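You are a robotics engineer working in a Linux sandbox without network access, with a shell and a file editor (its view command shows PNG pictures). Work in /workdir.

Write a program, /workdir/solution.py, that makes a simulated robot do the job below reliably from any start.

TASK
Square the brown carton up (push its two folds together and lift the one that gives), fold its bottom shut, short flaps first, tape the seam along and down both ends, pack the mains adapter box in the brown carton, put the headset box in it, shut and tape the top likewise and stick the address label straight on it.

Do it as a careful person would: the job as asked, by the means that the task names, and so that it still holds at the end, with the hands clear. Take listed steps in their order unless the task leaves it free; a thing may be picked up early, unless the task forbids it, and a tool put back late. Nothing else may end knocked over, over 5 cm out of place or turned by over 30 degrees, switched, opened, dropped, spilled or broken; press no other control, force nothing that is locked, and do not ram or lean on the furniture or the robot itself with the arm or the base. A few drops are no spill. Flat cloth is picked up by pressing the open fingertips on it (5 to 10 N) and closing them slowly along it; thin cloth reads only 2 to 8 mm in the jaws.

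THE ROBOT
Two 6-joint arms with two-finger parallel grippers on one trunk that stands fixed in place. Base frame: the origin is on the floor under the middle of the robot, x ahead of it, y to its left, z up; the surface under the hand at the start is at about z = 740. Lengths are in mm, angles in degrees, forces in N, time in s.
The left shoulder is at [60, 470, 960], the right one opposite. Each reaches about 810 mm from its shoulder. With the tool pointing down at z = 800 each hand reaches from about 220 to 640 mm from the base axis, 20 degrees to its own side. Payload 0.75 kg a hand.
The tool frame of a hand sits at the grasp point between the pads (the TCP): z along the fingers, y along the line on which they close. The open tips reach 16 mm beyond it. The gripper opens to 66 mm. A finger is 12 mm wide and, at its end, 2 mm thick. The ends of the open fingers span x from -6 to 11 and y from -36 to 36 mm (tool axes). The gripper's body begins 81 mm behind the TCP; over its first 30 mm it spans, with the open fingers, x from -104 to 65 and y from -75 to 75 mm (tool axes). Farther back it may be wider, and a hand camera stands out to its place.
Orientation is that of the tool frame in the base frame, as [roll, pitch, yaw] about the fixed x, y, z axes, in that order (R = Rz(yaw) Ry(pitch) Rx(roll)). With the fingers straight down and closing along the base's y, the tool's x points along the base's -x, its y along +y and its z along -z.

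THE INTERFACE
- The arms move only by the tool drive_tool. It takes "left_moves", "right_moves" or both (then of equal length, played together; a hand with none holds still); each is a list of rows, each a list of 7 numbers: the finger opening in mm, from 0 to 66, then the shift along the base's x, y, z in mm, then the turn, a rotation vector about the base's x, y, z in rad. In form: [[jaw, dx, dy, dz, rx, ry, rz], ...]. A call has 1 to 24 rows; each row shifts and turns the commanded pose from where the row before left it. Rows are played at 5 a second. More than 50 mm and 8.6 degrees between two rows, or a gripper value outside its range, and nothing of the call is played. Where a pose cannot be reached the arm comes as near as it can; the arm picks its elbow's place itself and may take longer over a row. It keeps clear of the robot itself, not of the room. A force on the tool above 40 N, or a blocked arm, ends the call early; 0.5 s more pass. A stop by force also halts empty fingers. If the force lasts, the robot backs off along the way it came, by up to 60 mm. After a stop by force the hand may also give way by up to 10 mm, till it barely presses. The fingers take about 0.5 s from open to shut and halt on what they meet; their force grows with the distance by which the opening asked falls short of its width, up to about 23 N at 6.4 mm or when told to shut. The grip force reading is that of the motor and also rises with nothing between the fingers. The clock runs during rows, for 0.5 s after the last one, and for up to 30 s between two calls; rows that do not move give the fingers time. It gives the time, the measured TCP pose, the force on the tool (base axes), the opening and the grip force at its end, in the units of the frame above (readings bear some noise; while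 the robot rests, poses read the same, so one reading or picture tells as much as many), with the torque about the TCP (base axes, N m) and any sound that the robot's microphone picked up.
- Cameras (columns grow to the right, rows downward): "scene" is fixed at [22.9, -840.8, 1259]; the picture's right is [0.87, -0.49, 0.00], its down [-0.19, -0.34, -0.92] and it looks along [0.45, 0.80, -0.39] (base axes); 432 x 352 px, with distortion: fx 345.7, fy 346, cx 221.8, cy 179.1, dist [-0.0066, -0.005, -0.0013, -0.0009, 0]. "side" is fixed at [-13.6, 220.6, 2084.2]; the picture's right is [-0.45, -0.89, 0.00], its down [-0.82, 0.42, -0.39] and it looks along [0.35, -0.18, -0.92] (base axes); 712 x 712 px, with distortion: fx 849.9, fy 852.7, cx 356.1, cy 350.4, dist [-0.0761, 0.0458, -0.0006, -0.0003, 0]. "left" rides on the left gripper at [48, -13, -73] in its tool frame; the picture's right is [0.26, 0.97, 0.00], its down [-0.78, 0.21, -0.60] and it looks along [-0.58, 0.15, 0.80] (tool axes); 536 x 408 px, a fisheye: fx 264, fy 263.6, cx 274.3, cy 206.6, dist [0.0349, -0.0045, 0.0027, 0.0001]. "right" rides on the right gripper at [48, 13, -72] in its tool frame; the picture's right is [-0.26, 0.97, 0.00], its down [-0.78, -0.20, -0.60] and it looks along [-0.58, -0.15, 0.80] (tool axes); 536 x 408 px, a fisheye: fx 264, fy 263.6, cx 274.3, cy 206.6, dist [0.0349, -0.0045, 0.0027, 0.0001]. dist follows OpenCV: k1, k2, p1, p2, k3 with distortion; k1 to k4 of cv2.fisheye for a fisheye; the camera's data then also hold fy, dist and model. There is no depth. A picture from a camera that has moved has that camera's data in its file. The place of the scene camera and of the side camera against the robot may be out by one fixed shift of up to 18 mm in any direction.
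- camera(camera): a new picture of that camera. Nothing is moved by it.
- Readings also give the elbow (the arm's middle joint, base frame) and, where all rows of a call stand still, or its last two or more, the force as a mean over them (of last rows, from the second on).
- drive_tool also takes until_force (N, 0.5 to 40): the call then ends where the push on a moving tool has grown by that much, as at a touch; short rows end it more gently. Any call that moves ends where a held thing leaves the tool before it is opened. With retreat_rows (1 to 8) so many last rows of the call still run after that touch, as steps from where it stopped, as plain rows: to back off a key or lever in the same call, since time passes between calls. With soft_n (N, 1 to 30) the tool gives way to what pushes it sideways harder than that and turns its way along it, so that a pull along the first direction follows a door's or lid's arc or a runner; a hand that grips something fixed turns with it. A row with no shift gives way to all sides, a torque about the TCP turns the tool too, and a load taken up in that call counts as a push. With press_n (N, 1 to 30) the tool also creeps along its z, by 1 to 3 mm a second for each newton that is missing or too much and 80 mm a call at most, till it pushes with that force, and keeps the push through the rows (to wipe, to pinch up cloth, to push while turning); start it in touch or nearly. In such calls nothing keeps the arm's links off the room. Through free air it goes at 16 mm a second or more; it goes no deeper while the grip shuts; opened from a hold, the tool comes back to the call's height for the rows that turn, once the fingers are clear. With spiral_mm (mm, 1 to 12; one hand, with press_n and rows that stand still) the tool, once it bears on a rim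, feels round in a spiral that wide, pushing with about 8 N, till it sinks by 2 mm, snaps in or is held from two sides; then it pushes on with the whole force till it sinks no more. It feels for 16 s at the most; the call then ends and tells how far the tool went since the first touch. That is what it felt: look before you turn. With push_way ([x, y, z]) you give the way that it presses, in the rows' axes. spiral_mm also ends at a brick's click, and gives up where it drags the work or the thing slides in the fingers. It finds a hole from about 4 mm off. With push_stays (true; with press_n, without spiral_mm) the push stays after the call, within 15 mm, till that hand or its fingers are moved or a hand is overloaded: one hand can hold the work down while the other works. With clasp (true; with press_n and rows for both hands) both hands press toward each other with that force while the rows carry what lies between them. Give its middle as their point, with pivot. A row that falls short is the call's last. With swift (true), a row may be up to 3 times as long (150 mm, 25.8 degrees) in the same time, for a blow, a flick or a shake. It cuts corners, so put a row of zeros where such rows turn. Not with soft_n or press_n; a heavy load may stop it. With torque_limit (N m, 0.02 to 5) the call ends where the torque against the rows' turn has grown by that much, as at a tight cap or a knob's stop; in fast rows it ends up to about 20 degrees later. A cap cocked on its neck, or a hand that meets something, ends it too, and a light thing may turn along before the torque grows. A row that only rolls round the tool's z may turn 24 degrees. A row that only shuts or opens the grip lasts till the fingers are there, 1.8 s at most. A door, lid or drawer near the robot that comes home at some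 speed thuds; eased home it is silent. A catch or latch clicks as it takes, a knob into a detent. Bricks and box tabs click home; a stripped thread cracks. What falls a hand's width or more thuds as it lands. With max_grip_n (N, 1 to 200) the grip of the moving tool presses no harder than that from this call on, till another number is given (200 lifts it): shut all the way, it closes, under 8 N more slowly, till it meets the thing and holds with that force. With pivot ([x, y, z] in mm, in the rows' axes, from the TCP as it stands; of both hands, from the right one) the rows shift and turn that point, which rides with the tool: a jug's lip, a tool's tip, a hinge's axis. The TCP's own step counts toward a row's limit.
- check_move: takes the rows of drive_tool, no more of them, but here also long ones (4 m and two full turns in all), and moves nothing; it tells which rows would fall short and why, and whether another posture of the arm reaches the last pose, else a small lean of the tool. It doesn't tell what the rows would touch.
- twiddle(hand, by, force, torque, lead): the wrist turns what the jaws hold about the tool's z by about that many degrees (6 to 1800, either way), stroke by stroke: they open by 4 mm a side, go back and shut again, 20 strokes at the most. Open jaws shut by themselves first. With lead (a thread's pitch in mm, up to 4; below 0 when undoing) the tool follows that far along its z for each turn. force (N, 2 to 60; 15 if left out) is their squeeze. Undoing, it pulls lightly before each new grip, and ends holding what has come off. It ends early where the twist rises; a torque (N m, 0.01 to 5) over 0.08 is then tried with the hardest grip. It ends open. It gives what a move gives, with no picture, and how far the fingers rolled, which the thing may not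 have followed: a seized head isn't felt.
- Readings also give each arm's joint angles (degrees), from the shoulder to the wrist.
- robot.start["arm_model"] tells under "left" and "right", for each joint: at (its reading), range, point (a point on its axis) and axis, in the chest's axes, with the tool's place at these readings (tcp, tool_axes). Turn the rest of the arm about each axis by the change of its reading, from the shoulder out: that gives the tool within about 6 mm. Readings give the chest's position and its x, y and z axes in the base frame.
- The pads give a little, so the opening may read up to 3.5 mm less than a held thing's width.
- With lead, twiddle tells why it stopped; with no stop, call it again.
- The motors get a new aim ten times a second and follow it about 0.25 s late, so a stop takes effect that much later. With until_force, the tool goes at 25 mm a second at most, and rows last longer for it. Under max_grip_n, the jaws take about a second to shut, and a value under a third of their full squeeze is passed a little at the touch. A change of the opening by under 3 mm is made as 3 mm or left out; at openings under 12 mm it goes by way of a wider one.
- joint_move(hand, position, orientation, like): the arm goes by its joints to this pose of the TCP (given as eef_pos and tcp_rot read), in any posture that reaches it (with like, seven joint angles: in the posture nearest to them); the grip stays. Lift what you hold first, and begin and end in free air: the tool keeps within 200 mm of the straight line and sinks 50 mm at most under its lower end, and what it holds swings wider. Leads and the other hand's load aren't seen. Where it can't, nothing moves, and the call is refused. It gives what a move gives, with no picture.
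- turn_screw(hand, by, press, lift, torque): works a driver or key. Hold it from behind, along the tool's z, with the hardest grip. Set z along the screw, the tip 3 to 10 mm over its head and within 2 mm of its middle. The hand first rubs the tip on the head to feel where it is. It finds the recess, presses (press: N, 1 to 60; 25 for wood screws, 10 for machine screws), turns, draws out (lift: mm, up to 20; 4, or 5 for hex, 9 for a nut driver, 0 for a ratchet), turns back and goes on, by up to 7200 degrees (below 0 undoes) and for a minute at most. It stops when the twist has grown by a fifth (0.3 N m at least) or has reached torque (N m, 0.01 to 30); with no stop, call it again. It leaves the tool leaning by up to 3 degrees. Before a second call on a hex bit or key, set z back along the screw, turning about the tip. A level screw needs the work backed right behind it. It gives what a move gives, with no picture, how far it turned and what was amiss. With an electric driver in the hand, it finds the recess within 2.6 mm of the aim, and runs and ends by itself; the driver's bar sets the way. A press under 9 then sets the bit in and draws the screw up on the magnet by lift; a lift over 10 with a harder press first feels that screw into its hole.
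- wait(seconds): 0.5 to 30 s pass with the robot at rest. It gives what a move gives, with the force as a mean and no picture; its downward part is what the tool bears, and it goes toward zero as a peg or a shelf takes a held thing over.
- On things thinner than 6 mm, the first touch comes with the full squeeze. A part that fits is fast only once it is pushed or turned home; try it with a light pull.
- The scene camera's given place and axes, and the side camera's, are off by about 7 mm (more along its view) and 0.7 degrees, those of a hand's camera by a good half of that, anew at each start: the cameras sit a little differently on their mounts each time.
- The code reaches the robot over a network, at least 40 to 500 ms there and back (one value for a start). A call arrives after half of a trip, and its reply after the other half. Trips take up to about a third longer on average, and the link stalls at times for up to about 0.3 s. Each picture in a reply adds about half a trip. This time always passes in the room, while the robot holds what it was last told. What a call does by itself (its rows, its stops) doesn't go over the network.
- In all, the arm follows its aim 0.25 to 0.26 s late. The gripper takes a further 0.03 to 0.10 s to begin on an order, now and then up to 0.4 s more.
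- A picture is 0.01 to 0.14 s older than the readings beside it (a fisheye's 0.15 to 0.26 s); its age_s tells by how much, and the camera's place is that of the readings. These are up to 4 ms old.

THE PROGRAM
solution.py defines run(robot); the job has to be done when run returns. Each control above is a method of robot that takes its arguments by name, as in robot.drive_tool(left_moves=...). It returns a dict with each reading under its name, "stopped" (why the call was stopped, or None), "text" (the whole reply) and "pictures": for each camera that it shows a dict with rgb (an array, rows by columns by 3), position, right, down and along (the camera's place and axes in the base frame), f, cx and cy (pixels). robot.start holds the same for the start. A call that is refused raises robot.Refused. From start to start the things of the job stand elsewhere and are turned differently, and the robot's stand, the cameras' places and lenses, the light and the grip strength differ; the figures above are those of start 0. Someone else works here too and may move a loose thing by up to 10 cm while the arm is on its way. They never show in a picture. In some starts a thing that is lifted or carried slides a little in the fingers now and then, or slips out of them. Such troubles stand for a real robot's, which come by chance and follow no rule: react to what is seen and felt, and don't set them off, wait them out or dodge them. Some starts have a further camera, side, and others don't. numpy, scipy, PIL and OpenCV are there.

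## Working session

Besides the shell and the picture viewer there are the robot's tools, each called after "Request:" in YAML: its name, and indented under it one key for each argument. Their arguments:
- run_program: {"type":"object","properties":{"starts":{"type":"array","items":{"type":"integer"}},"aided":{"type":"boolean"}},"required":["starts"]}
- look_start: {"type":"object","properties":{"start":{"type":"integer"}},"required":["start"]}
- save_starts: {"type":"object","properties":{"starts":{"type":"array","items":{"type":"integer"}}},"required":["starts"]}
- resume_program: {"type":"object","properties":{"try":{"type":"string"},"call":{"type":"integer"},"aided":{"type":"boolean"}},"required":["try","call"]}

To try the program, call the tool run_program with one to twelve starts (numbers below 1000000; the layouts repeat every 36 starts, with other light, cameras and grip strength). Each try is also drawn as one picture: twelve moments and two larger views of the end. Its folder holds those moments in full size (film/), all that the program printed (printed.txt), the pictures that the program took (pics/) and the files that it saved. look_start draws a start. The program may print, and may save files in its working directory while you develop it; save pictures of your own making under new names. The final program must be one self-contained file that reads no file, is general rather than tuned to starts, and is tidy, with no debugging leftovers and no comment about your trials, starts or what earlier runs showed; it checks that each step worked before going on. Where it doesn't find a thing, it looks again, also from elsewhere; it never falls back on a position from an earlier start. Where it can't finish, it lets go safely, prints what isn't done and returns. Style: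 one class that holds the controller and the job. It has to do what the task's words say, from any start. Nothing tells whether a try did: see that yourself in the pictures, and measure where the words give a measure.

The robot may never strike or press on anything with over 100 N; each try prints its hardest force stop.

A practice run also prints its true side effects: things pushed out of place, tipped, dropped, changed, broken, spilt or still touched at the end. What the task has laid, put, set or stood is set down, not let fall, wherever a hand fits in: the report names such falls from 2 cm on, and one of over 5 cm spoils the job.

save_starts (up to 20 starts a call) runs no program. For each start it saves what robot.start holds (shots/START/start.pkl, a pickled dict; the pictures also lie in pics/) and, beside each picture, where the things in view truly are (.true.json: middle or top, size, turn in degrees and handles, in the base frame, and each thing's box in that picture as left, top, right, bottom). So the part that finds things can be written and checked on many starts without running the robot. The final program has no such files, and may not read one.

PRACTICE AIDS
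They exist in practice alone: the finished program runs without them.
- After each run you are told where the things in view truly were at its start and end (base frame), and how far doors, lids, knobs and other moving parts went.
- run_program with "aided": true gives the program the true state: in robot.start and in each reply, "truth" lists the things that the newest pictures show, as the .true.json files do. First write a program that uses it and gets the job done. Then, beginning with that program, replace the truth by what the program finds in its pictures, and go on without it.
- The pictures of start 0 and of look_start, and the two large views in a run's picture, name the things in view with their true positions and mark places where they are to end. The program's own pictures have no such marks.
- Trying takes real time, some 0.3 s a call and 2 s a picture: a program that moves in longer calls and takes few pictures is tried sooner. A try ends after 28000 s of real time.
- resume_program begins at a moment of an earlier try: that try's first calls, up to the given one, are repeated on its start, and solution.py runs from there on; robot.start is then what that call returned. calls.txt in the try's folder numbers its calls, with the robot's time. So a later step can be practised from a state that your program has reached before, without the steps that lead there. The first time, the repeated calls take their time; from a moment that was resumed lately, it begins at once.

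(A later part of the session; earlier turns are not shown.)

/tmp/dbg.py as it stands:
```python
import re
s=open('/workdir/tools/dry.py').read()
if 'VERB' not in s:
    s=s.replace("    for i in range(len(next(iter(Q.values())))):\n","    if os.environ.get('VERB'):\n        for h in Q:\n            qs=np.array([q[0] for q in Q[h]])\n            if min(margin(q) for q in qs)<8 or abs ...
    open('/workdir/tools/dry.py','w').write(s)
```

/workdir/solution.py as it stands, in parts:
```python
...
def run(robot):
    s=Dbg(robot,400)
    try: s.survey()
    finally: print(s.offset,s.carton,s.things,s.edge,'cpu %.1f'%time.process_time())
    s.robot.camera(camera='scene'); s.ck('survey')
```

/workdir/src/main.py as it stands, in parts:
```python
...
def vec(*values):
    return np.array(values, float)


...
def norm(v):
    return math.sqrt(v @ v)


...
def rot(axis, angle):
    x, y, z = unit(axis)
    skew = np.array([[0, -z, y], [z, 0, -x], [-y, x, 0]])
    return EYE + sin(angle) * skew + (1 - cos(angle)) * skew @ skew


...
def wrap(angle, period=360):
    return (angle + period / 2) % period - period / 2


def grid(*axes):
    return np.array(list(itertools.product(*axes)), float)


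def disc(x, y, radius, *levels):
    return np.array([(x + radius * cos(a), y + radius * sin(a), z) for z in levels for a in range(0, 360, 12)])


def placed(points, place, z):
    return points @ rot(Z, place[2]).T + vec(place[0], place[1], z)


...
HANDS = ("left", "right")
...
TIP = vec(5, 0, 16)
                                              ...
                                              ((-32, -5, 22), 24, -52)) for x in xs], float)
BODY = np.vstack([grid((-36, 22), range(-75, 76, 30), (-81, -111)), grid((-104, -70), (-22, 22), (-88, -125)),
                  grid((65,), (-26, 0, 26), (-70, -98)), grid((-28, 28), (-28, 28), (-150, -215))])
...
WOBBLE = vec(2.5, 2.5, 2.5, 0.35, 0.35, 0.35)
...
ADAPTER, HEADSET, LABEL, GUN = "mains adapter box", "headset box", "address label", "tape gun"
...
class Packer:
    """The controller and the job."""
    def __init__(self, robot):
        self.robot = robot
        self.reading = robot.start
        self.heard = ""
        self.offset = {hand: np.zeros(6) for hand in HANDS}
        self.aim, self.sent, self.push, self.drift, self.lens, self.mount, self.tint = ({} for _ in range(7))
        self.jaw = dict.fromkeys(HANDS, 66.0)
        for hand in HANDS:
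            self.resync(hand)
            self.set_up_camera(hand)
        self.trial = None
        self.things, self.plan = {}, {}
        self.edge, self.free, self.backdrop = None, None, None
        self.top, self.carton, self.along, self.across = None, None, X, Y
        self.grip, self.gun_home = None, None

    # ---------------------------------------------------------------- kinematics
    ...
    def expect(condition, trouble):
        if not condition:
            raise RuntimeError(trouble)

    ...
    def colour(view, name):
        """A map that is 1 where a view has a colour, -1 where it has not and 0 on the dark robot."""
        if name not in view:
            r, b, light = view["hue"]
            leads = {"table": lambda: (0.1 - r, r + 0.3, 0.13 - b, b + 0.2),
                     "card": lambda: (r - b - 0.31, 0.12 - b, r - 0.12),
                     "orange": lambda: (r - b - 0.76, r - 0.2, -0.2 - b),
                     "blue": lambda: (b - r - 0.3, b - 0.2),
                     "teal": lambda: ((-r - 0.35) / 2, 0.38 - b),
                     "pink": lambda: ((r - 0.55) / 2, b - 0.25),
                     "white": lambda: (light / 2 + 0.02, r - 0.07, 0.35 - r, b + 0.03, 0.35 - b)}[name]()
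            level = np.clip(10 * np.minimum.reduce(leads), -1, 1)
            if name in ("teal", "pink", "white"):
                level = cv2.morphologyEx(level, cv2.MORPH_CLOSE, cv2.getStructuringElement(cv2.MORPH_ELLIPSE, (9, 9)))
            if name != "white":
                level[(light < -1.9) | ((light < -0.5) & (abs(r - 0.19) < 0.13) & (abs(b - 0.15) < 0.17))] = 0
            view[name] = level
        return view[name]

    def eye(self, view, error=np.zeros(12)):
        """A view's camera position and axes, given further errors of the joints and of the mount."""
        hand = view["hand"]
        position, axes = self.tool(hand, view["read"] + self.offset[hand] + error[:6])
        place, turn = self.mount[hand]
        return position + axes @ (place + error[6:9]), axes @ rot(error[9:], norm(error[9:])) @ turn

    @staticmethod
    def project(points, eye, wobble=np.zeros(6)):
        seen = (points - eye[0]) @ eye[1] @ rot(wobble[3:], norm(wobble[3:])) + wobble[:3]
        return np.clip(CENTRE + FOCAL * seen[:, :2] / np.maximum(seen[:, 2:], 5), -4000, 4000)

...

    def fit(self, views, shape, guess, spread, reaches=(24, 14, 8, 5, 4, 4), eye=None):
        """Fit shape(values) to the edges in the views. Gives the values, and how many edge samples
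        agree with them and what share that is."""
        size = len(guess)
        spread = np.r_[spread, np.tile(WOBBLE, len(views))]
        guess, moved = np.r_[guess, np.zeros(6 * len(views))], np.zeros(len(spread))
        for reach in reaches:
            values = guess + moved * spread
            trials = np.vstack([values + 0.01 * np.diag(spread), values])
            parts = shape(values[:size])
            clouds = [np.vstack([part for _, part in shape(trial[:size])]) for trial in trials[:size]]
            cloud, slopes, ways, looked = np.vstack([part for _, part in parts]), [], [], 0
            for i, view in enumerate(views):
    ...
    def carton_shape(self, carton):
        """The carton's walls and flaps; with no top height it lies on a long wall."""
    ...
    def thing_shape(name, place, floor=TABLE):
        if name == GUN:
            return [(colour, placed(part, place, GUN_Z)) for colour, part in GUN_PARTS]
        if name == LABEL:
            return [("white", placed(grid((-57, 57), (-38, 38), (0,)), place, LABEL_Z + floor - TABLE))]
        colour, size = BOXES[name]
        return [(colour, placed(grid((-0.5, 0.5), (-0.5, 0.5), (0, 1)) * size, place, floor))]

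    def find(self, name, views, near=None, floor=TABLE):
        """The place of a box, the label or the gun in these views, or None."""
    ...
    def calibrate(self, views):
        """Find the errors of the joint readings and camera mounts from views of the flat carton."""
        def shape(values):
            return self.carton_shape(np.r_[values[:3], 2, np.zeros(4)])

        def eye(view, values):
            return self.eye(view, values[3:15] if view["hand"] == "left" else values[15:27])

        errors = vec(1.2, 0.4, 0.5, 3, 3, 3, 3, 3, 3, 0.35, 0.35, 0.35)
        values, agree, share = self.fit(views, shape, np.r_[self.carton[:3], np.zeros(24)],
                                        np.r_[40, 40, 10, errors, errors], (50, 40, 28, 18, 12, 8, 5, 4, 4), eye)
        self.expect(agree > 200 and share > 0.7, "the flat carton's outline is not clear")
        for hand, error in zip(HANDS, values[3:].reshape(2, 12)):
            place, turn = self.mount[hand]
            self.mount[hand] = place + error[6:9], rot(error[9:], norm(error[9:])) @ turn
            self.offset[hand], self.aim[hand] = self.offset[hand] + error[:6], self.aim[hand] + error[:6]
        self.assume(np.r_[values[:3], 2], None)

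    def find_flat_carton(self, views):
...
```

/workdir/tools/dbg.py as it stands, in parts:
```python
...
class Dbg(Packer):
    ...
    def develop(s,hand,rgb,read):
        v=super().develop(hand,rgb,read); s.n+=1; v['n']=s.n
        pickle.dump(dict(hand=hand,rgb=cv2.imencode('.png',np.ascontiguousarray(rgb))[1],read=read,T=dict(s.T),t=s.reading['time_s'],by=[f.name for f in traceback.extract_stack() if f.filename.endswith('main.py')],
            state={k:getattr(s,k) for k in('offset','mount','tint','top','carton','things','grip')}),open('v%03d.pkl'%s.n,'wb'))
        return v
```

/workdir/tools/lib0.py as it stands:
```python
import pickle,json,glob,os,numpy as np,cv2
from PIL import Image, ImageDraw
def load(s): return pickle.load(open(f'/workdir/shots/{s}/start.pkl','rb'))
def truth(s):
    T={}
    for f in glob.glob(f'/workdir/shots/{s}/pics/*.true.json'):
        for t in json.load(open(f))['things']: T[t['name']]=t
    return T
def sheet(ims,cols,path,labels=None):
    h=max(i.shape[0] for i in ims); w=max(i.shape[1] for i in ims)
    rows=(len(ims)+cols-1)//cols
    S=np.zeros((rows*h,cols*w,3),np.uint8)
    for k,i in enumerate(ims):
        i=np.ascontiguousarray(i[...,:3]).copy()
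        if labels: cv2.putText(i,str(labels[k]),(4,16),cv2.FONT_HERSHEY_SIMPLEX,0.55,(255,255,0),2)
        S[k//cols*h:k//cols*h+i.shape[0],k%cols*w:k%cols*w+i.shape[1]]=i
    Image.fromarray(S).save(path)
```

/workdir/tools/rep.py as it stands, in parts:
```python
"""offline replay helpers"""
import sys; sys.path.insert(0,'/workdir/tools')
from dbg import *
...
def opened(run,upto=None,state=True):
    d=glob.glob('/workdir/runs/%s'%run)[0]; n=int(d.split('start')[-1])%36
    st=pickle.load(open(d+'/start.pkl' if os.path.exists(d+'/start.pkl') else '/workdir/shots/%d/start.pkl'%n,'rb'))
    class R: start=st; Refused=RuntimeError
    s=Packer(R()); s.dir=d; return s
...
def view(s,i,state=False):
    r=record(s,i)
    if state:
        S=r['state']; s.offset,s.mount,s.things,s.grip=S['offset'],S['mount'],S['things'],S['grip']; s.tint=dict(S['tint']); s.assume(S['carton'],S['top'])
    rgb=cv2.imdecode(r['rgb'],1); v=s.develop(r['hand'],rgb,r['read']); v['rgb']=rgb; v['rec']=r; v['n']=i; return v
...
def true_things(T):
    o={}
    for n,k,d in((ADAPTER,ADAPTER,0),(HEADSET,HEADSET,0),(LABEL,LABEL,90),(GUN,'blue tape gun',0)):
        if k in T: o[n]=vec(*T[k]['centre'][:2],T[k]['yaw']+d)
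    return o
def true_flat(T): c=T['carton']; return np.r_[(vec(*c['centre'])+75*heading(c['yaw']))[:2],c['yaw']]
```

```bash
cd /workdir; cat > /tmp/t1.py <<'E'
import sys; sys.path.insert(0,'/workdir/tools')
from rep import *
for run in('074_start17','074_start12'):
    s=opened(run); V=[view(s,i) for i in range(1,13)]
    T=V[-1]['rec']['T']
    if run.endswith('17'):
        for k,v in T.items(): print(k,{a:b for a,b in v.items() if a not in('name','box','t')})
    tf=true_flat(T); s.find_flat_carton(V[:2]); s.calibrate(V); print('truth',tf,'fit',s.carton[:3],s.offset)
    for n,p in true_things(T).items(): print(n,p,s.find(n,V))
E
python3 /tmp/t1.py
```

```text
carton {'centre': [366.0, 0.0, 742.0], 'size': [220.0, 101.0, 4.0], 'yaw': -90.0, 'tilt': 0, 'foot_top_z': [740.0, 743.0]}
mains adapter box {'centre': [370.0, 208.0, 758.0], 'size': [100.0, 54.0, 36.0], 'yaw': -178.0, 'tilt': 0, 'foot_top_z': [740.0, 776.0]}
inside {'top': [321.0, 0.0, 818.0], 'size': [208.0, 138.0], 'yaw': -90.0}
headset box {'centre': [370.0, 327.0, 756.0], 'size': [85.0, 52.0, 32.0], 'yaw': 116.0, 'tilt': 0, 'foot_top_z': [740.0, 772.0]}
address label {'centre': [481.0, 255.0, 815.0], 'size': [76.0, 114.0, 0.0], 'yaw': -90.0, 'tilt': 0, 'foot_top_z': [814.0, 816.0]}
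front bottom flap {'centre': [277.0, 0.0, 742.0], 'handles': [[247.0, 36.0, 742.0]], 'moves': 'turns', 'axis': [0.0, 1.0, 0.0], 'pivot': [315.0, 0.0, 742.0], 'now': 0.0, 'shut_open': [90.0, 0.0]}
left bottom flap {'centre': [281.0, 35.0, 748.0], 'handles': [[251.0, 11.0, 749.0]], 'moves': 'turns', 'axis': [0.0, -1.0, 0.03], 'pivot': [319.0, 35.0, 748.0], 'now': 0.0, 'shut_open': [90.0, 0.0]}
left wall {'centre': [366.0, 35.0, 748.0], 'moves': 'turns', 'axis': [-1.0, 0.0, 0.0], 'pivot': [366.0, -40.0, 749.0], 'now': 2.0, 'shut_open': [90.0, 0.0]}
back bottom flap {'centre': [277.0, -150.0, 751.0], 'handles': [[247.0, -186.0, 751.0]], 'moves': 'turns', 'axis': [0.0, -1.0, 0.0], 'pivot': [315.0, -150.0, 751.0], 'now': 0.0, 'shut_open': [90.0, 0.0]}
back wall {'centre': [366.0, -150.0, 751.0], 'moves': 'turns', 'axis': [-1.0, 0.0, 0.0], 'pivot': [366.0, -260.0, 749.0], 'now': 178.0, 'shut_open': [90.0, 0.0]}
left top flap {'centre': [451.0, 35.0, 748.0], 'handles': [[481.0, 35.0, 748.0]], 'moves': 'turns', 'axis': [0.0, 1.0, -0.03], 'pivot': [413.0, 35.0, 748.0], 'now': 0.0, 'shut_open': [90.0, 0.0]}
front top flap {'centre': [455.0, 0.0, 742.0], 'handles': [[485.0, 0.0, 742.0]], 'moves': 'turns', 'axis': [0.0, -1.0, 0.0], 'pivot': [417.0, 0.0, 742.0], 'now': 0.0, 'shut_open': [90.0, 0.0]}
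back top flap {'centre': [455.0, -150.0, 751.0], 'handles': [[485.0, -150.0, 751.0]], 'moves': 'turns', 'axis': [0.0, 1.0, 0.0], 'pivot': [417.0, -150.0, 751.0], 'now': 0.0, 'shut_open': [90.0, 0.0]}
label feeder {'centre': [507.0, 255.0, 777.0], 'size': [120.0, 118.0, 75.0], 'yaw': -90.0, 'tilt': 0, 'foot_top_z': [740.0, 815.0]}
blue tape gun {'centre': [400.0, -411.0, 769.0], 'size': [307.0, 125.0, 58.0], 'yaw': 10.0, 'tilt': 0, 'foot_top_z': [740.0, 798.0], 'handles': [[311.0, -444.0, 769.0]]}
burnt heater {'centre': [456.0, -669.0, 783.0], 'size': [21.0, 21.0, 68.0], 'yaw': -90.0, 'tilt': 0, 'foot_top_z': [748.0, 817.0]}
new heater {'centre': [456.0, -721.0, 783.0], 'size': [21.0, 21.0, 68.0], 'yaw': -90.0, 'tilt': 0, 'foot_top_z': [748.0, 817.0]}
heater stand {'centre': [456.0, -695.0, 748.0], 'size': [100.0, 50.0, 17.0], 'yaw': -90.0, 'tilt': 0, 'foot_top_z': [740.0, 757.0]}
scrap tray {'centre': [316.0, -695.0, 755.0], 'size': [140.0, 100.0, 30.0], 'yaw': -90.0, 'tilt': 0, 'foot_top_z': [740.0, 770.0]}
right top flap {'centre': [451.0, -185.0, 744.0], 'handles': [[481.0, -185.0, 744.0]], 'moves': 'turns', 'axis': [0.0, -1.0, 0.03], 'pivot': [413.0, -185.0, 744.0], 'now': -0.0, 'shut_open': [90.0, 0.0]}
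right wall {'centre': [366.0, -185.0, 744.0], 'moves': 'turns', 'axis': [-1.0, 0.0, 0.0], 'pivot': [366.0, -110.0, 743.0], 'now': 2.0, 'shut_open': [90.0, 0.0]}
right bottom flap {'centre': [281.0, -185.0, 744.0], 'handles': [[251.0, -161.0, 744.0]], 'moves': 'turns', 'axis': [0.0, 1.0, -0.03], 'pivot': [319.0, -185.0, 744.0], 'now': -0.0, 'shut_open': [90.0, 0.0]}
truth [366. -75. -90.] fit [364.2 -81.6 -91. ] {'left': array([ 1.3, -0. ,  0. , -0.7, -2.1,  1.8]), 'right': array([ 0.3,  0.1,  0.2, -4.2,  2.1, -0.1])}
mains adapter box [ 370.  208. -178.] [373.8 202.8   1.2]
headset box [370. 327. 116.] [376.4 322.1 -66.1]
address label [481. 255.   0.] [484.6 245.4  -1. ]
tape gun [ 400. -411.   10.] None
truth [ 457.3 -313.1  -99. ] fit [ 452.  -319.9 -100. ] {'left': array([ 1.6, -0. ,  0.2, -2.9, -1.7, -3.8]), 'right': array([-1.9,  0.2,  0. ,  1.9,  3.6, -0.1])}
mains adapter box [393.  15.  46.] [393.3   8.1  44.4]
headset box [401. 141.   1.] [404.2 137.9  -1.3]
address label [528. 111.  -6.] [531.  103.3  -7. ]
tape gun [ 457. -643.   -6.] [ 443.7 -655.    -4.8]
```

```bash
cd /workdir; cat > /tmp/t2.py <<'E'
import sys; sys.path.insert(0,'/workdir/tools')
from rep import *
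ims=[]
for run,i in(('074_start17',3),('074_start17',4),('074_start12',3),('074_start12',6)):
    s=opened(run); view(s,1); view(s,2); v=view(s,i); h=v['hand']
    im=cv2.remap(v['rgb'],*s.lens[h],cv2.INTER_LINEAR); im=(255*(im/255.)**.55).astype(np.uint8)
    k=3; x0,y0=190,150; im=cv2.resize(im[y0:y0+220,x0:x0+340],None,fx=k,fy=k,interpolation=cv2.INTER_CUBIC)
    for sg in(1,-1):
        P=np.array([(x,sg*y,z) for x in(-1,11) for y in(33,35) for z in(16,)]+[(x,sg*33,z) for x,z in((-8,0),(14,0),(-16,-20),(18,-20))],float)
        for p in s.project(P,s.mount[h]): cv2.circle(im,(int((p[0]-x0+.5)*k),int((p[1]-y0+.5)*k)),3,(255,0,0),-1)
    ims.append(cv2.resize(im,None,fx=.7,fy=.7,interpolation=cv2.INTER_AREA)); print(s.mount[h][0])
cv2.imwrite('view/a.png',np.vstack([np.hstack(ims[:2]),np.hstack(ims[2:])])[...,::-1])
E
python3 /tmp/t2.py
```

```text
[ 47.5 -12.6 -72.2]
[ 48.1  13.4 -72.1]
[ 47.4 -12.  -71.4]
[ 48.6  13.6 -71.7]
```

View /workdir/view/a.png

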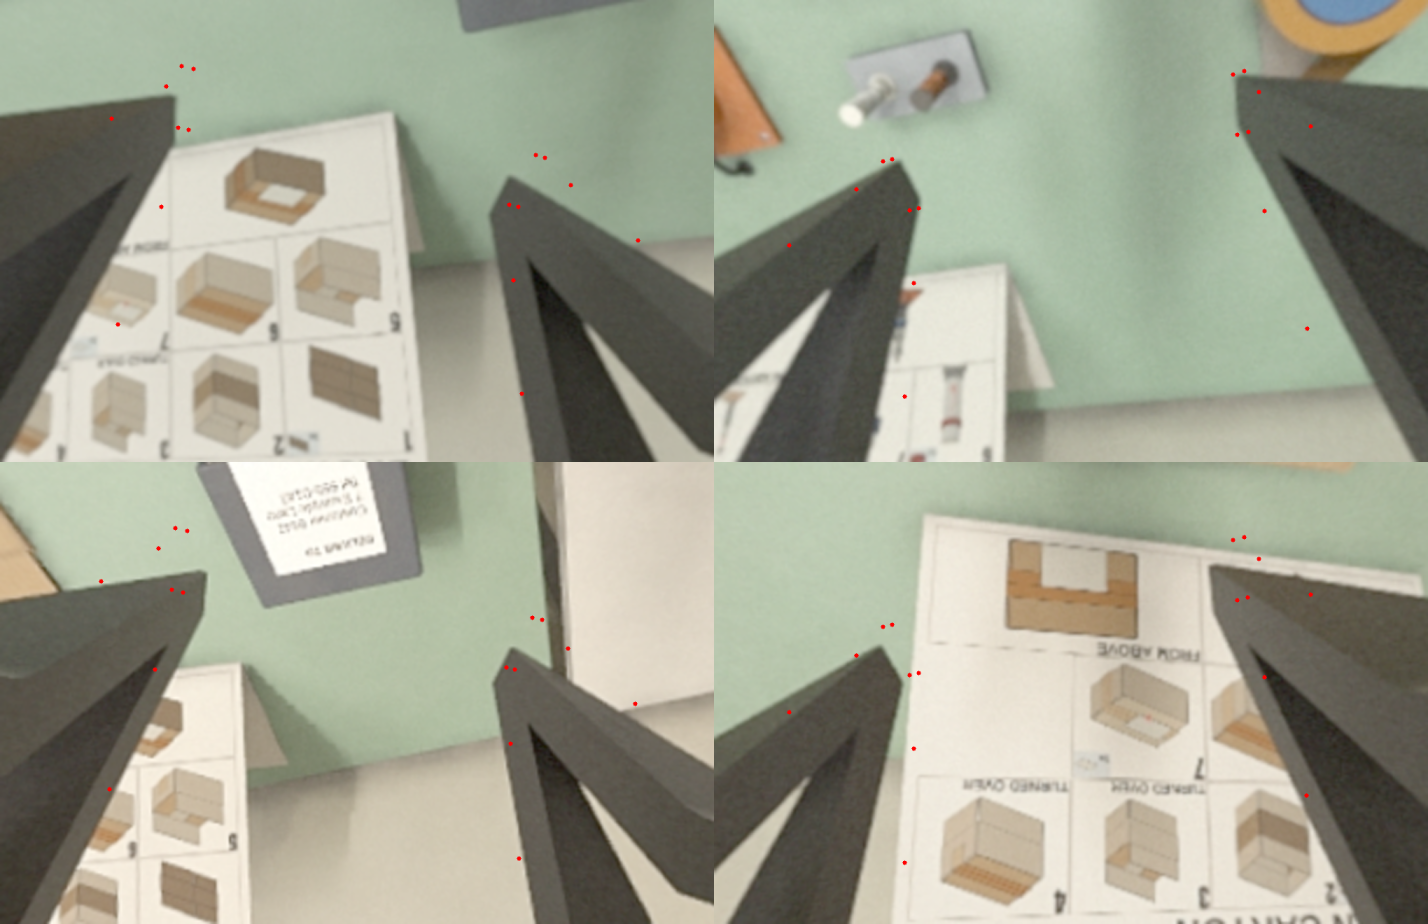

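```bash
cd /workdir; cat > /tmp/t3.py <<'E'
import sys; sys.path.insert(0,'/workdir/tools')
from rep import *
V=[]
for n in range(36):
    st=pickle.load(open('/workdir/shots/%d/start.pkl'%n,'rb'))
    class R: start=st; Refused=RuntimeError
    s=Packer(R())
    for h in HANDS:
        try: v=s.develop(h,st['pictures'][h]['rgb'],None)
        except Exception as e: print(n,h,e); continue
        v['dark']=np.clip(-3*(v['hue'][2]+.7),-1,1); v['mount']=s.mount[h]; v['rgb']=st['pictures'][h]['rgb']; v['lens']=s.lens[h]; v['gap']=s.gap(h); del v['hue']; V.append(v)
print(np.array([v['gap'] for v in V]).std(),np.array([v['gap'] for v in V]).mean())
def shape(p):
    x0,x1,t0,x2,x3,t1,zt,g=p
    P=np.array([(x,y,zt) for x in(x0,x1) for y in(g,g+t0)]+[(x,y,-20) for x in(x2,x3) for y in(g,g+t1)])
    return [('dark',P),('dark',P*vec(1,-1,1))]
main.WOBBLE=vec(3,3,3,.3,.3,.3)
p,a,sh=s.fit(V,shape,vec(-1,11,2,-16,18,13,16,33),vec(3,3,1,5,5,5,2,1),(24,20,14,8,5,4,4),lambda v,x:v['mount']); np.set_printoptions(precision=2); print(p,a,sh)
main.WOBBLE=vec(3,3,3,.3,.3,.3)*1e-3; E=[]; ims=[]
for v in V:
    ey=lambda v,e:(v['mount'][0]+e[:3],rot(e[3:6],norm(e[3:6]))@v['mount'][1])
    e,a,sh=s.fit([v],lambda e:shape(p),np.zeros(6),vec(4,4,4,.3,.3,.3),(24,20,14,8,5,4,4),ey); E.append(np.r_[e,a,sh])
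    if len(ims)<4:
        im=cv2.remap(v['rgb'],*v['lens'],cv2.INTER_LINEAR); im=(255*(im/255.)**.55).astype(np.uint8); k=2; x0,y0=190,150; im=cv2.resize(im[y0:y0+220,x0:x0+340],None,fx=k,fy=k,interpolation=cv2.INTER_CUBIC)
        for _,P in shape(p): cv2.polylines(im,[cv2.convexHull(((s.project(P,ey(v,e))-(x0,y0)+.5)*k).astype(np.int32))],True,(255,0,0),1)
        ims.append(im)
E=np.array(E); print(E.mean(0),E.std(0),E.min(0),E.max(0)); print(E[0::2].mean(0),E[1::2].mean(0)); print(np.sort(np.linalg.norm(E[:,:3],axis=1)))
cv2.imwrite('view/a.png',np.vstack([np.hstack(ims[:2]),np.hstack(ims[2:])])[...,::-1])
E
time python3 /tmp/t3.py
```

```text
0.06712803318663269 65.97777777777777
[ -2.92   7.06   1.11 -10.42  16.51  14.81  20.62  34.36] 4483 0.6058108108108108
[ 0.03  0.45  0.96 -0.01  0.01  0.   62.49  0.6 ] [3.48 2.65 3.71 0.18 0.08 0.18 6.71 0.04] [-9.79 -8.62 -7.03 -0.34 -0.2  -0.39 43.    0.4 ] [ 9.64  8.02 10.16  0.31  0.23  0.4  80.    0.66]
[-0.51  0.57  1.92  0.14  0.03 -0.08 63.56  0.6 ] [ 0.57  0.33  0.   -0.17 -0.01  0.08 61.42  0.6 ]
[ 1.19  1.29  1.38  1.45  1.48  1.51  1.62  1.63  1.91  2.03  2.13  2.18  2.2   2.41  2.46  2.48  2.52  2.66  2.79  2.89  3.3   3.47  3.55  3.78  3.78  3.78  3.8   3.83  3.86  4.03  4.07  4.19  4.3
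  4.44  4.47  4.5   4.62  4.71  4.71  4.75  4.82  4.88  5.09  5.29  5.44  5.57  5.74  6.08  6.19  6.26  6.37  6.53  6.6   7.27  7.59  7.74  7.75  7.84  7.99  8.    8.08  8.2   8.73  8.98  9.09  9.25
  9.61 10.42 10.8  11.26 11.46 11.73]
real	0m4.917s
user	0m5.516s
sys	0m0.793s
```

View /workdir/view/a.png

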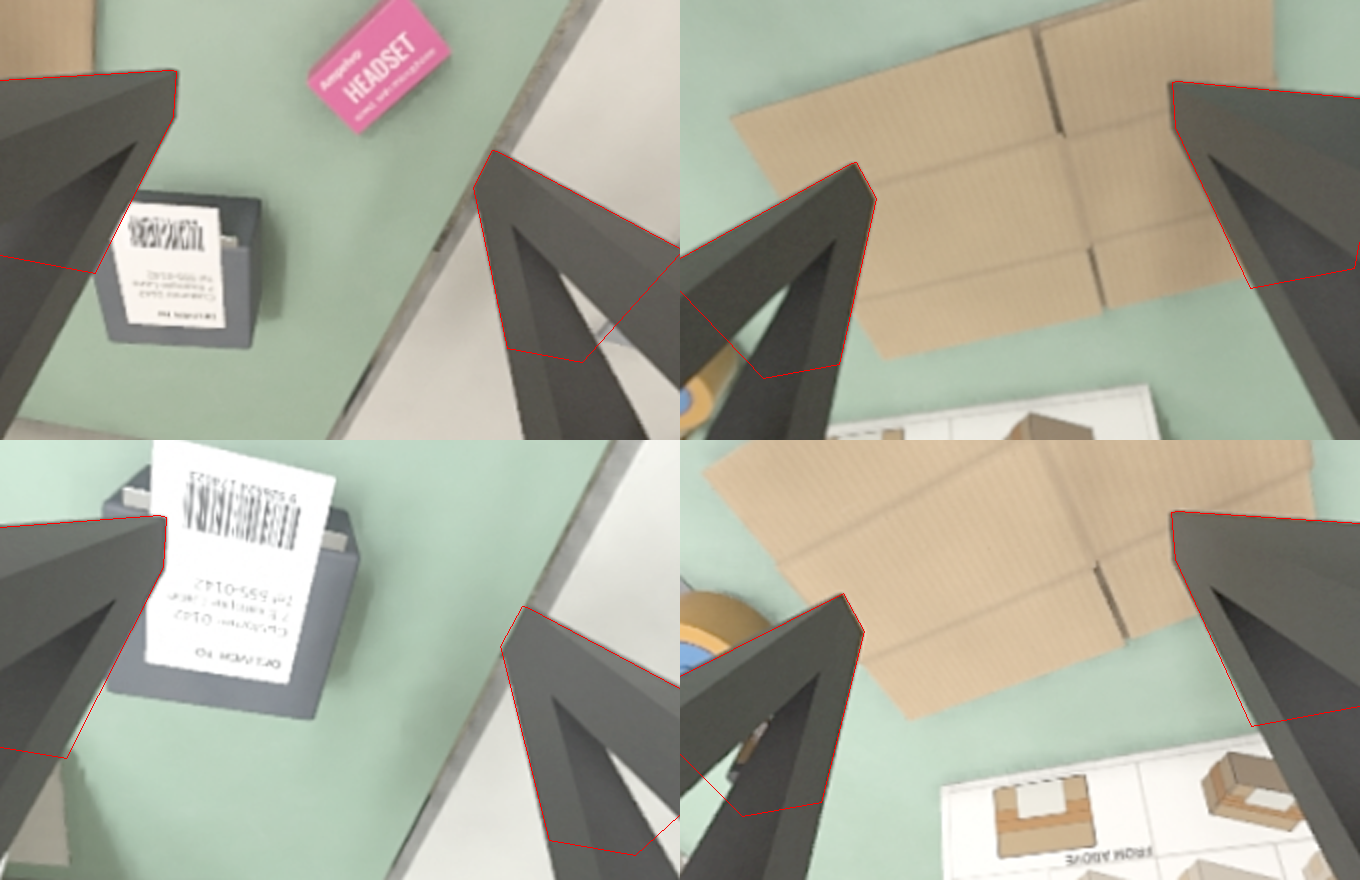

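```bash
cd /workdir; sed -i 's/vec(3,3,1,5,5,5,2,1),(24,20,14,8,5,4,4)/vec(3,3,1,5,5,5,.01,.01),(24,20,14,8,5,4,4,4,4,4)/' /tmp/t3.py; python3 /tmp/t3.py | head -3
```

```text
0.06712803318663269 65.97777777777777
[-1.01  8.65  1.09 -7.63 16.81 13.88 16.   33.  ] 4130 0.6072636377003382
[ 0.01  0.44 -0.11 -0.01 -0.    0.   57.71  0.61] [3.39 2.63 3.61 0.15 0.07 0.17 5.74 0.03] [-9.51 -7.82 -7.99 -0.3  -0.17 -0.39 40.    0.41] [ 9.23  7.92  8.95  0.28  0.18  0.36 74.    0.65]
```

```bash
cd /workdir; python3 - <<'E'
import re
p='src/main.py'; t=open(p).read()
t=t.replace('''BODY = np.vstack(''','''FINGER_END = np.vstack([grid((-1, 8.7), (33, 34.1), (16,)), grid((-7.6, 16.8), (33, 46.9), (-20,))])
BODY = np.vstack(''',1)
t=t.replace('''                     "white": lambda''','''                     "dark": lambda: (-0.3 * (light + 0.7),),
                     "white": lambda''')
t=t.replace('''if name != "white":''','''if name not in ("white", "dark"):''')
t=t.replace('''        place, turn = self.mount[hand]
        return position + axes @ (place + error[6:9]), axes @ rot(error[9:], norm(error[9:])) @ turn
''','''        place, turn = self.remounted(hand, error[6:])
        return position + axes @ place, axes @ turn

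    def remounted(self, hand, error):
        """A camera's place and axes on its hand, shifted and turned about the fingertips."""
        place, turn = self.mount[hand]
        twist = rot(error[3:], norm(error[3:]))
        return TIP + twist @ (place - TIP) + error[:3], twist @ turn
''')
t=t.replace("reaches=(24, 14, 8, 5, 4, 4), eye=None):","reaches=(24, 14, 8, 5, 4, 4), eye=None, wobble=1):")
t=t.replace("np.tile(WOBBLE, len(views))]","np.tile(wobble * WOBBLE, len(views))]")
t=t.replace('''        errors = vec(1.2, 0.4, 0.5, 3, 3, 3, 3, 3, 3, 0.35, 0.35, 0.35)
''','''        for hand in HANDS:
            shift, agree, _ = self.fit(
                [view for view in views if view["hand"] == hand],
                lambda _: [("dark", FINGER_END), ("dark", FINGER_END * vec(1, -1, 1))], np.zeros(3), vec(4, 4, 4),
                (30, 24, 14, 8, 5, 4), lambda _, values: self.remounted(hand, np.r_[values[:3], 0, 0, 0]), 0.05)
            self.expect(agree > 100, f"the {hand} camera does not show the fingers")
            self.mount[hand] = self.remounted(hand, np.r_[shift, 0, 0, 0])
        errors = vec(1.2, 0.4, 0.5, 3, 3, 3, 0.4, 0.4, 0.4, 0.4, 0.4, 0.4)
''')
t=t.replace('''            place, turn = self.mount[hand]
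            self.mount[hand] = place + error[6:9], rot(error[9:], norm(error[9:])) @ turn
''','''            self.mount[hand] = self.remounted(hand, error[6:])
''')
open(p,'w').write(t)
E
cat > /tmp/t1.py <<'E'
import sys; sys.path.insert(0,'/workdir/tools')
from rep import *
for run in('074_start17','074_start12'):
    s=opened(run); V=[view(s,i) for i in range(1,13)]
    T=V[-1]['rec']['T']; m0=dict(s.mount)
    tf=true_flat(T); s.find_flat_carton(V[:2]); s.calibrate(V); print('truth',tf,'fit',s.carton[:3],s.offset,[s.mount[h][0]-m0[h][0] for h in HANDS])
    TT=true_things(T)
    for n,p in TT.items(): print(n,p,s.find(n,V))
    # per-view camera pose from truth
    parts=s.carton_shape(np.r_[tf,2,np.zeros(4)])+sum([s.thing_shape(n,p) for n,p in TT.items() if n!=GUN],[])
    for v in V:
        def ey(v,e): p,R=s.eye(v); return p+e[:3],rot(e[3:6],norm(e[3:6]))@R
        e,a,sh=s.fit([v],lambda e:parts,np.zeros(6),vec(8,8,8,1,1,1),eye=ey,wobble=.01); print(v['hand'][0],v['read'].round(),e,a,'%.2f'%sh)
E
python3 /tmp/t1.py
```

```text
truth [366. -75. -90.] fit [363.3 -81.3 -90.9] {'left': array([ 1.4,  0. , -0.1, -0.7, -2.1,  2.1]), 'right': array([ 0.4,  0.2,  0.3, -4.2,  2. , -0. ])} [array([3.4, 2.8, 0.2]), array([-0.7, -1.2, -0.8])]
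mains adapter box [ 370.  208. -178.] [372.3 203.4   1.3]
headset box [370. 327. 116.] [374.4 322.5 -66. ]
address label [481. 255.   0.] [482.7 246.   -0.9]
tape gun [ 400. -411.   10.] None
l [40.  8. 80.  0. 93. 25.] [1.1 6.1 1.  0.  0.4 0.9] 208 0.99
r [39.  7. 80. -0. 92. 24.] [ 4.2  8.8  1.3 -0.5 -0.1  0.5] 117 0.86
l [37. 24. 60. -1. 85.  7.] [-1.   7.7 -0.3  0.   0.1  0.9] 124 0.98
r [-10.   0.  91.   0.  89. -11.] [ 2.7  2.   2.4  0.2 -0.5  0.5] 37 0.97
l [ 44.  -4. 108.  19.  55. -44.] [-1.7  5.1  0.2 -0.1  0.2  1. ] 160 0.96
r [11.  7. 90.  2. 66. -5.] [ 3.8  4.9  2.6  0.4 -0.4  0.7] 42 0.95
l [47. 23. 71. -6. 60. 14.] [0.2 6.8 0.3 0.1 0.1 0.8] 90 1.00
r [ 25. -12. 117.  26.  63. -70.] [ 4.6  6.  -1.6 -0.  -0.3  0.9] 164 0.91
l [ 77.  11.  90. -24.  66. -18.] [-0.7  1.5  0.8 -0.2  0.   1. ] 125 1.00
r [ 51. -19. 124.  -2.  47. -75.] [ 5.   4.6 -1.8  0.1 -0.1  0.9] 155 0.87
l [ 37.   9.  96.  31.  68. -12.] [-0.9  4.   0.7  0.3  0.2  1.1] 264 0.95
r [ 53.  -4. 110.  10.  58.  57.] [ 5.   4.4  0.7 -0.1 -0.1  1. ] 234 0.86
truth [ 457.3 -313.1  -99. ] fit [ 449.9 -318.1 -100. ] {'left': array([ 1.9,  0. ,  0.2, -3. , -1.7, -3.5]), 'right': array([-1.7,  0.1, -0.1,  1.8,  3.8,  0.1])} [array([ 7.7, -1.1, -5.3]), array([1.8, 3.8, 0.9])]
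mains adapter box [393.  15.  46.] [390.8   9.6  44.6]
headset box [401. 141.   1.] [401.9 138.8  -1.2]
address label [528. 111.  -6.] [528.3 104.9  -6.9]
tape gun [ 457. -643.   -6.] [ 441.3 -653.1   -4.8]
l [40.  7. 80. -0. 93. 24.] [-1.7 -0.9  5.6  0.4  0.3  1.3] 129 0.91
r [40.  8. 79.  0. 93. 24.] [ 5.8  1.6  1.7  0.  -0.1  1.1] 213 0.83
l [37. 25. 60. -1. 86.  7.] [-1.2  2.9  0.6  0.  -0.1  1.1] 110 0.79
r [-10.   0.  91.   0.  89. -10.] [ 7.4  4.6  0.4 -0.2 -0.5  0.8] 119 0.92
l [ 52.  24.  70.  11.  50. -36.] [ 0.2  4.8 -1.3  0.  -0.1  1. ] 115 0.98
r [11.  7. 89.  1. 67. -4.] [ 8.5  7.2  2.5 -0.2 -0.   0.9] 111 0.97
l [47. 23. 71. -6. 61. 14.] [-1.4  3.   0.9 -0.   0.   1. ] 180 0.97
r [ -18.   17.   80.   26.   89. -105.] [ 7.3  4.  -1.2  0.1 -0.5  0.7] 120 0.94
l [ 70.  24.  72. -24.  51. -17.] [ 0.7  2.6 -0.6  0.1 -0.2  0.8] 128 1.00
r [ -11.   -5.  110.   28.   63. -147.] [ 7.8  2.8 -3.4  0.4 -0.3  1. ] 170 0.93
l [ 45.  27.  68.  28.  57. -11.] [ 0.3  4.3 -0.5  0.2  0.1  1. ] 176 1.00
r [  1.   1. 103.  19.  72.   3.] [10.7  3.1  0.6 -0.   0.2  0.9] 190 0.96
```

```bash
cd /workdir; cat >> tools/rep.py <<'E'
def gauge(s,V,T):
    """rigid map truth -> my frame from flat carton, boxes, label"""
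    TT=true_things(T); a=[true_flat(T)[:2]]; b=[s.carton[:2]]; dy=wrap(s.carton[2]-true_flat(T)[2],180)
    R=rot(Z,dy)[:2,:2]; t=b[0]-R@a[0]
    return lambda p:np.r_[R@p[:2]+t,p[2]+dy]
E
cat > /tmp/t4.py <<'E'
import sys; sys.path.insert(0,'/workdir/tools')
from rep import *
ims=[]
for run in('074_start17','074_start12'):
    s=opened(run); V=[view(s,i) for i in range(1,13)]; T=V[-1]['rec']['T']; s.find_flat_carton(V[:2]); s.calibrate(V); g=gauge(s,V,T); G=g(true_things(T)[GUN]); print(G)
    for v in V:
        c=s.project(placed(vec(0,0,0)[None],G,769),s.eye(v))[0]
        if v['hand']=='right' and 60<c[0]<660 and 40<c[1]<480:
            im=cv2.remap(v['rgb'],*s.lens[v['hand']],cv2.INTER_LINEAR); k=2.4; x0,y0=int(c[0])-100,int(c[1])-80
            im=cv2.warpAffine(im,np.array([[k,0,-k*x0+k/2-.5],[0,k,-k*y0+k/2-.5]]),(480,384),flags=cv2.INTER_CUBIC)
            for _,P in s.thing_shape(GUN,G): cv2.polylines(im,[cv2.convexHull(((s.project(P,s.eye(v))-(x0,y0)+.5)*k).astype(np.int32))],True,(255,0,0),1)
            ims.append(im)
ims=(ims+[ims[0]*0]*9)[:9]
cv2.imwrite('view/a.png',np.vstack([np.hstack(ims[i:i+3]) for i in(0,3,6)])[...,::-1])
E
python3 /tmp/t4.py
```

```text
[ 391.9 -417.8    9.1]
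[ 444.2 -648.    -7. ]
```

View /workdir/view/a.png

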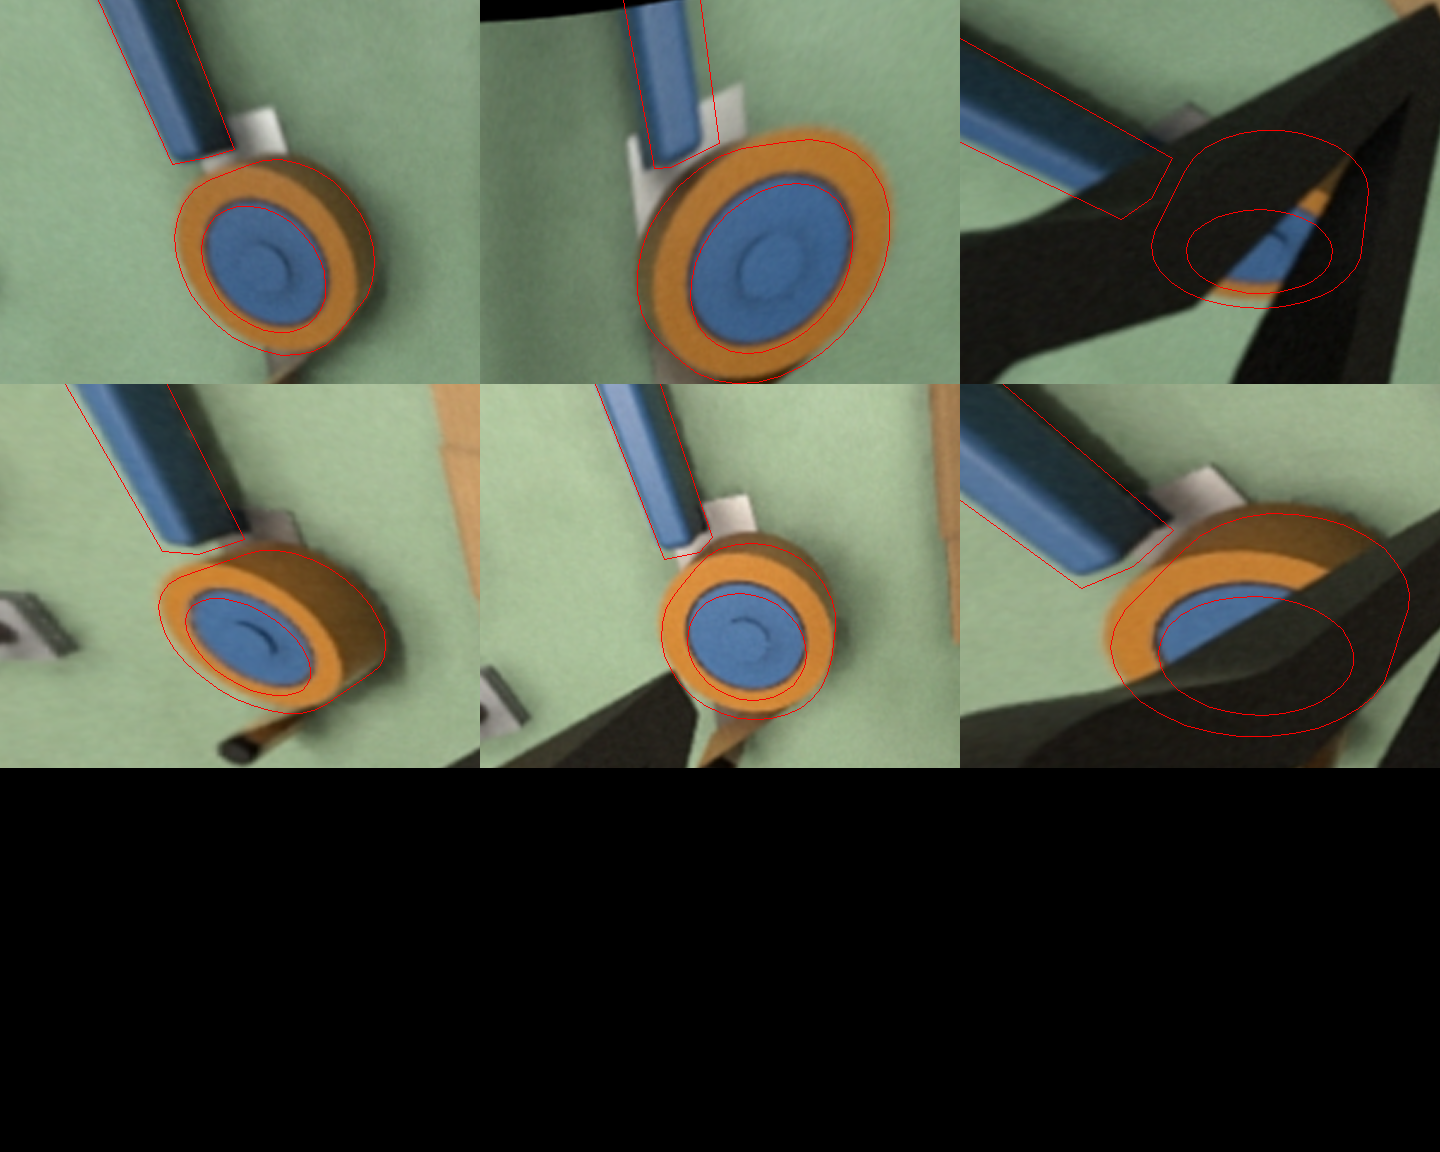

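```bash
cd /workdir; cat > /tmp/t5.py <<'E'
import sys; sys.path.insert(0,'/workdir/tools')
from rep import *
ims=[]
for run in('074_start17','074_start12'):
    s=opened(run); V=[view(s,i) for i in range(1,13)]; T=V[-1]['rec']['T']; s.find_flat_carton(V[:2]); s.calibrate(V); g=gauge(s,V,T); G=g(true_things(T)[GUN])
    def shape(p):
        u,v,r,rh,zt,zb,u0,u1,vh,w,h,c=p
        H=np.array([(x,vh+a*dv,b*dz) for x in(u0,u1) for a in(1,-1) for b in(1,-1) for dv,dz in((w,h-c),(w-c,h))])
        return [(k,placed(P,G,769)) for k,P in(('blue',H),('blue',disc(u,v,rh,zt+1)),('orange',disc(u,v,r,zb,zt)))]
    print(s.fit(V,shape,vec(37,8,53,37,25,-24,-153,-24,-14,11,16,4),vec(4,4,3,3,3,3,4,4,3,2,3,2)))
    for v in V:
        c=s.project(placed(vec(0,0,0)[None],G,769),s.eye(v))[0]
        if v['hand']=='right' and 60<c[0]<660 and 40<c[1]<480 and len(ims)<6 and v['n'] in(2,4):
            k=2.4; x0,y0=int(c[0])-100,int(c[1])-100; L=[s.colour(v,n) for n in('orange','table','blue')]
            im=np.stack([(l+1)*127 for l in L],-1).astype(np.uint8); ims.append(cv2.warpAffine(im,np.array([[k,0,-k*x0],[0,k,-k*y0]]),(360,440)))
            for nm,P in(('hside',(-60,-3,0)),('htop',(-60,-14,16)),('roll',(37,61,0)),('rolltop',(37,52,25)),('hub',(37,8,25))):
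                x,y=s.project(placed(vec(*P)[None],G,769),s.eye(v))[0].astype(int); print(nm,v['hue'][:,y-1:y+2,x-1:x+2].mean((1,2)).round(2).tolist(),end=' ') if 0<y<519 else 0
            print()
cv2.imwrite('view/a.png',np.hstack(ims)[...,::-1])
E
python3 /tmp/t5.py | sed 's/\([0-9]\.[0-9][0-9]\)[0-9]*/\1/g'
```

```text
(array([  35.6,   10.2,   52.2,   34.9,   23.8,  -21.5, -150.3,  -24.1,  -17. ,    9.8,   15.4,    2. ]), 445, 0.81)
hside [-0.21, 0.31, -1.11] htop [-0.10, 0.46, -0.07] roll [0.40, -0.38, -0.62] rolltop [0.52, -0.37, -0.03] hub [-0.20, 0.54, -0.11] 
hside [-0.02, 0.11, -0.25] htop [-0.11, 0.49, -0.07] roll [0.57, -0.62, 0.05] rolltop [0.60, -0.70, 0.07] hub [-0.25, 0.55, -0.07] 
(array([  34.8,   10.1,   52.3,   35.4,   22.9,  -21.3, -152.8,  -26.2,  -16.1,    9.5,   15.2,    1.6]), 454, 0.81)
hside [-0.21, 0.31, -1.04] htop [-0.23, 0.5, -0.05] roll [0.43, -0.57, -0.62] rolltop [0.44, -0.25, -0.02] hub [-0.27, 0.52, -0.05] 
hside [-0.07, 0.15, -0.83] htop [-0.07, 0.43, 0.09] roll [0.37, -0.34, -0.23] rolltop [0.54, -0.56, 0.15] hub [-0.23, 0.51, -0.0] 
```

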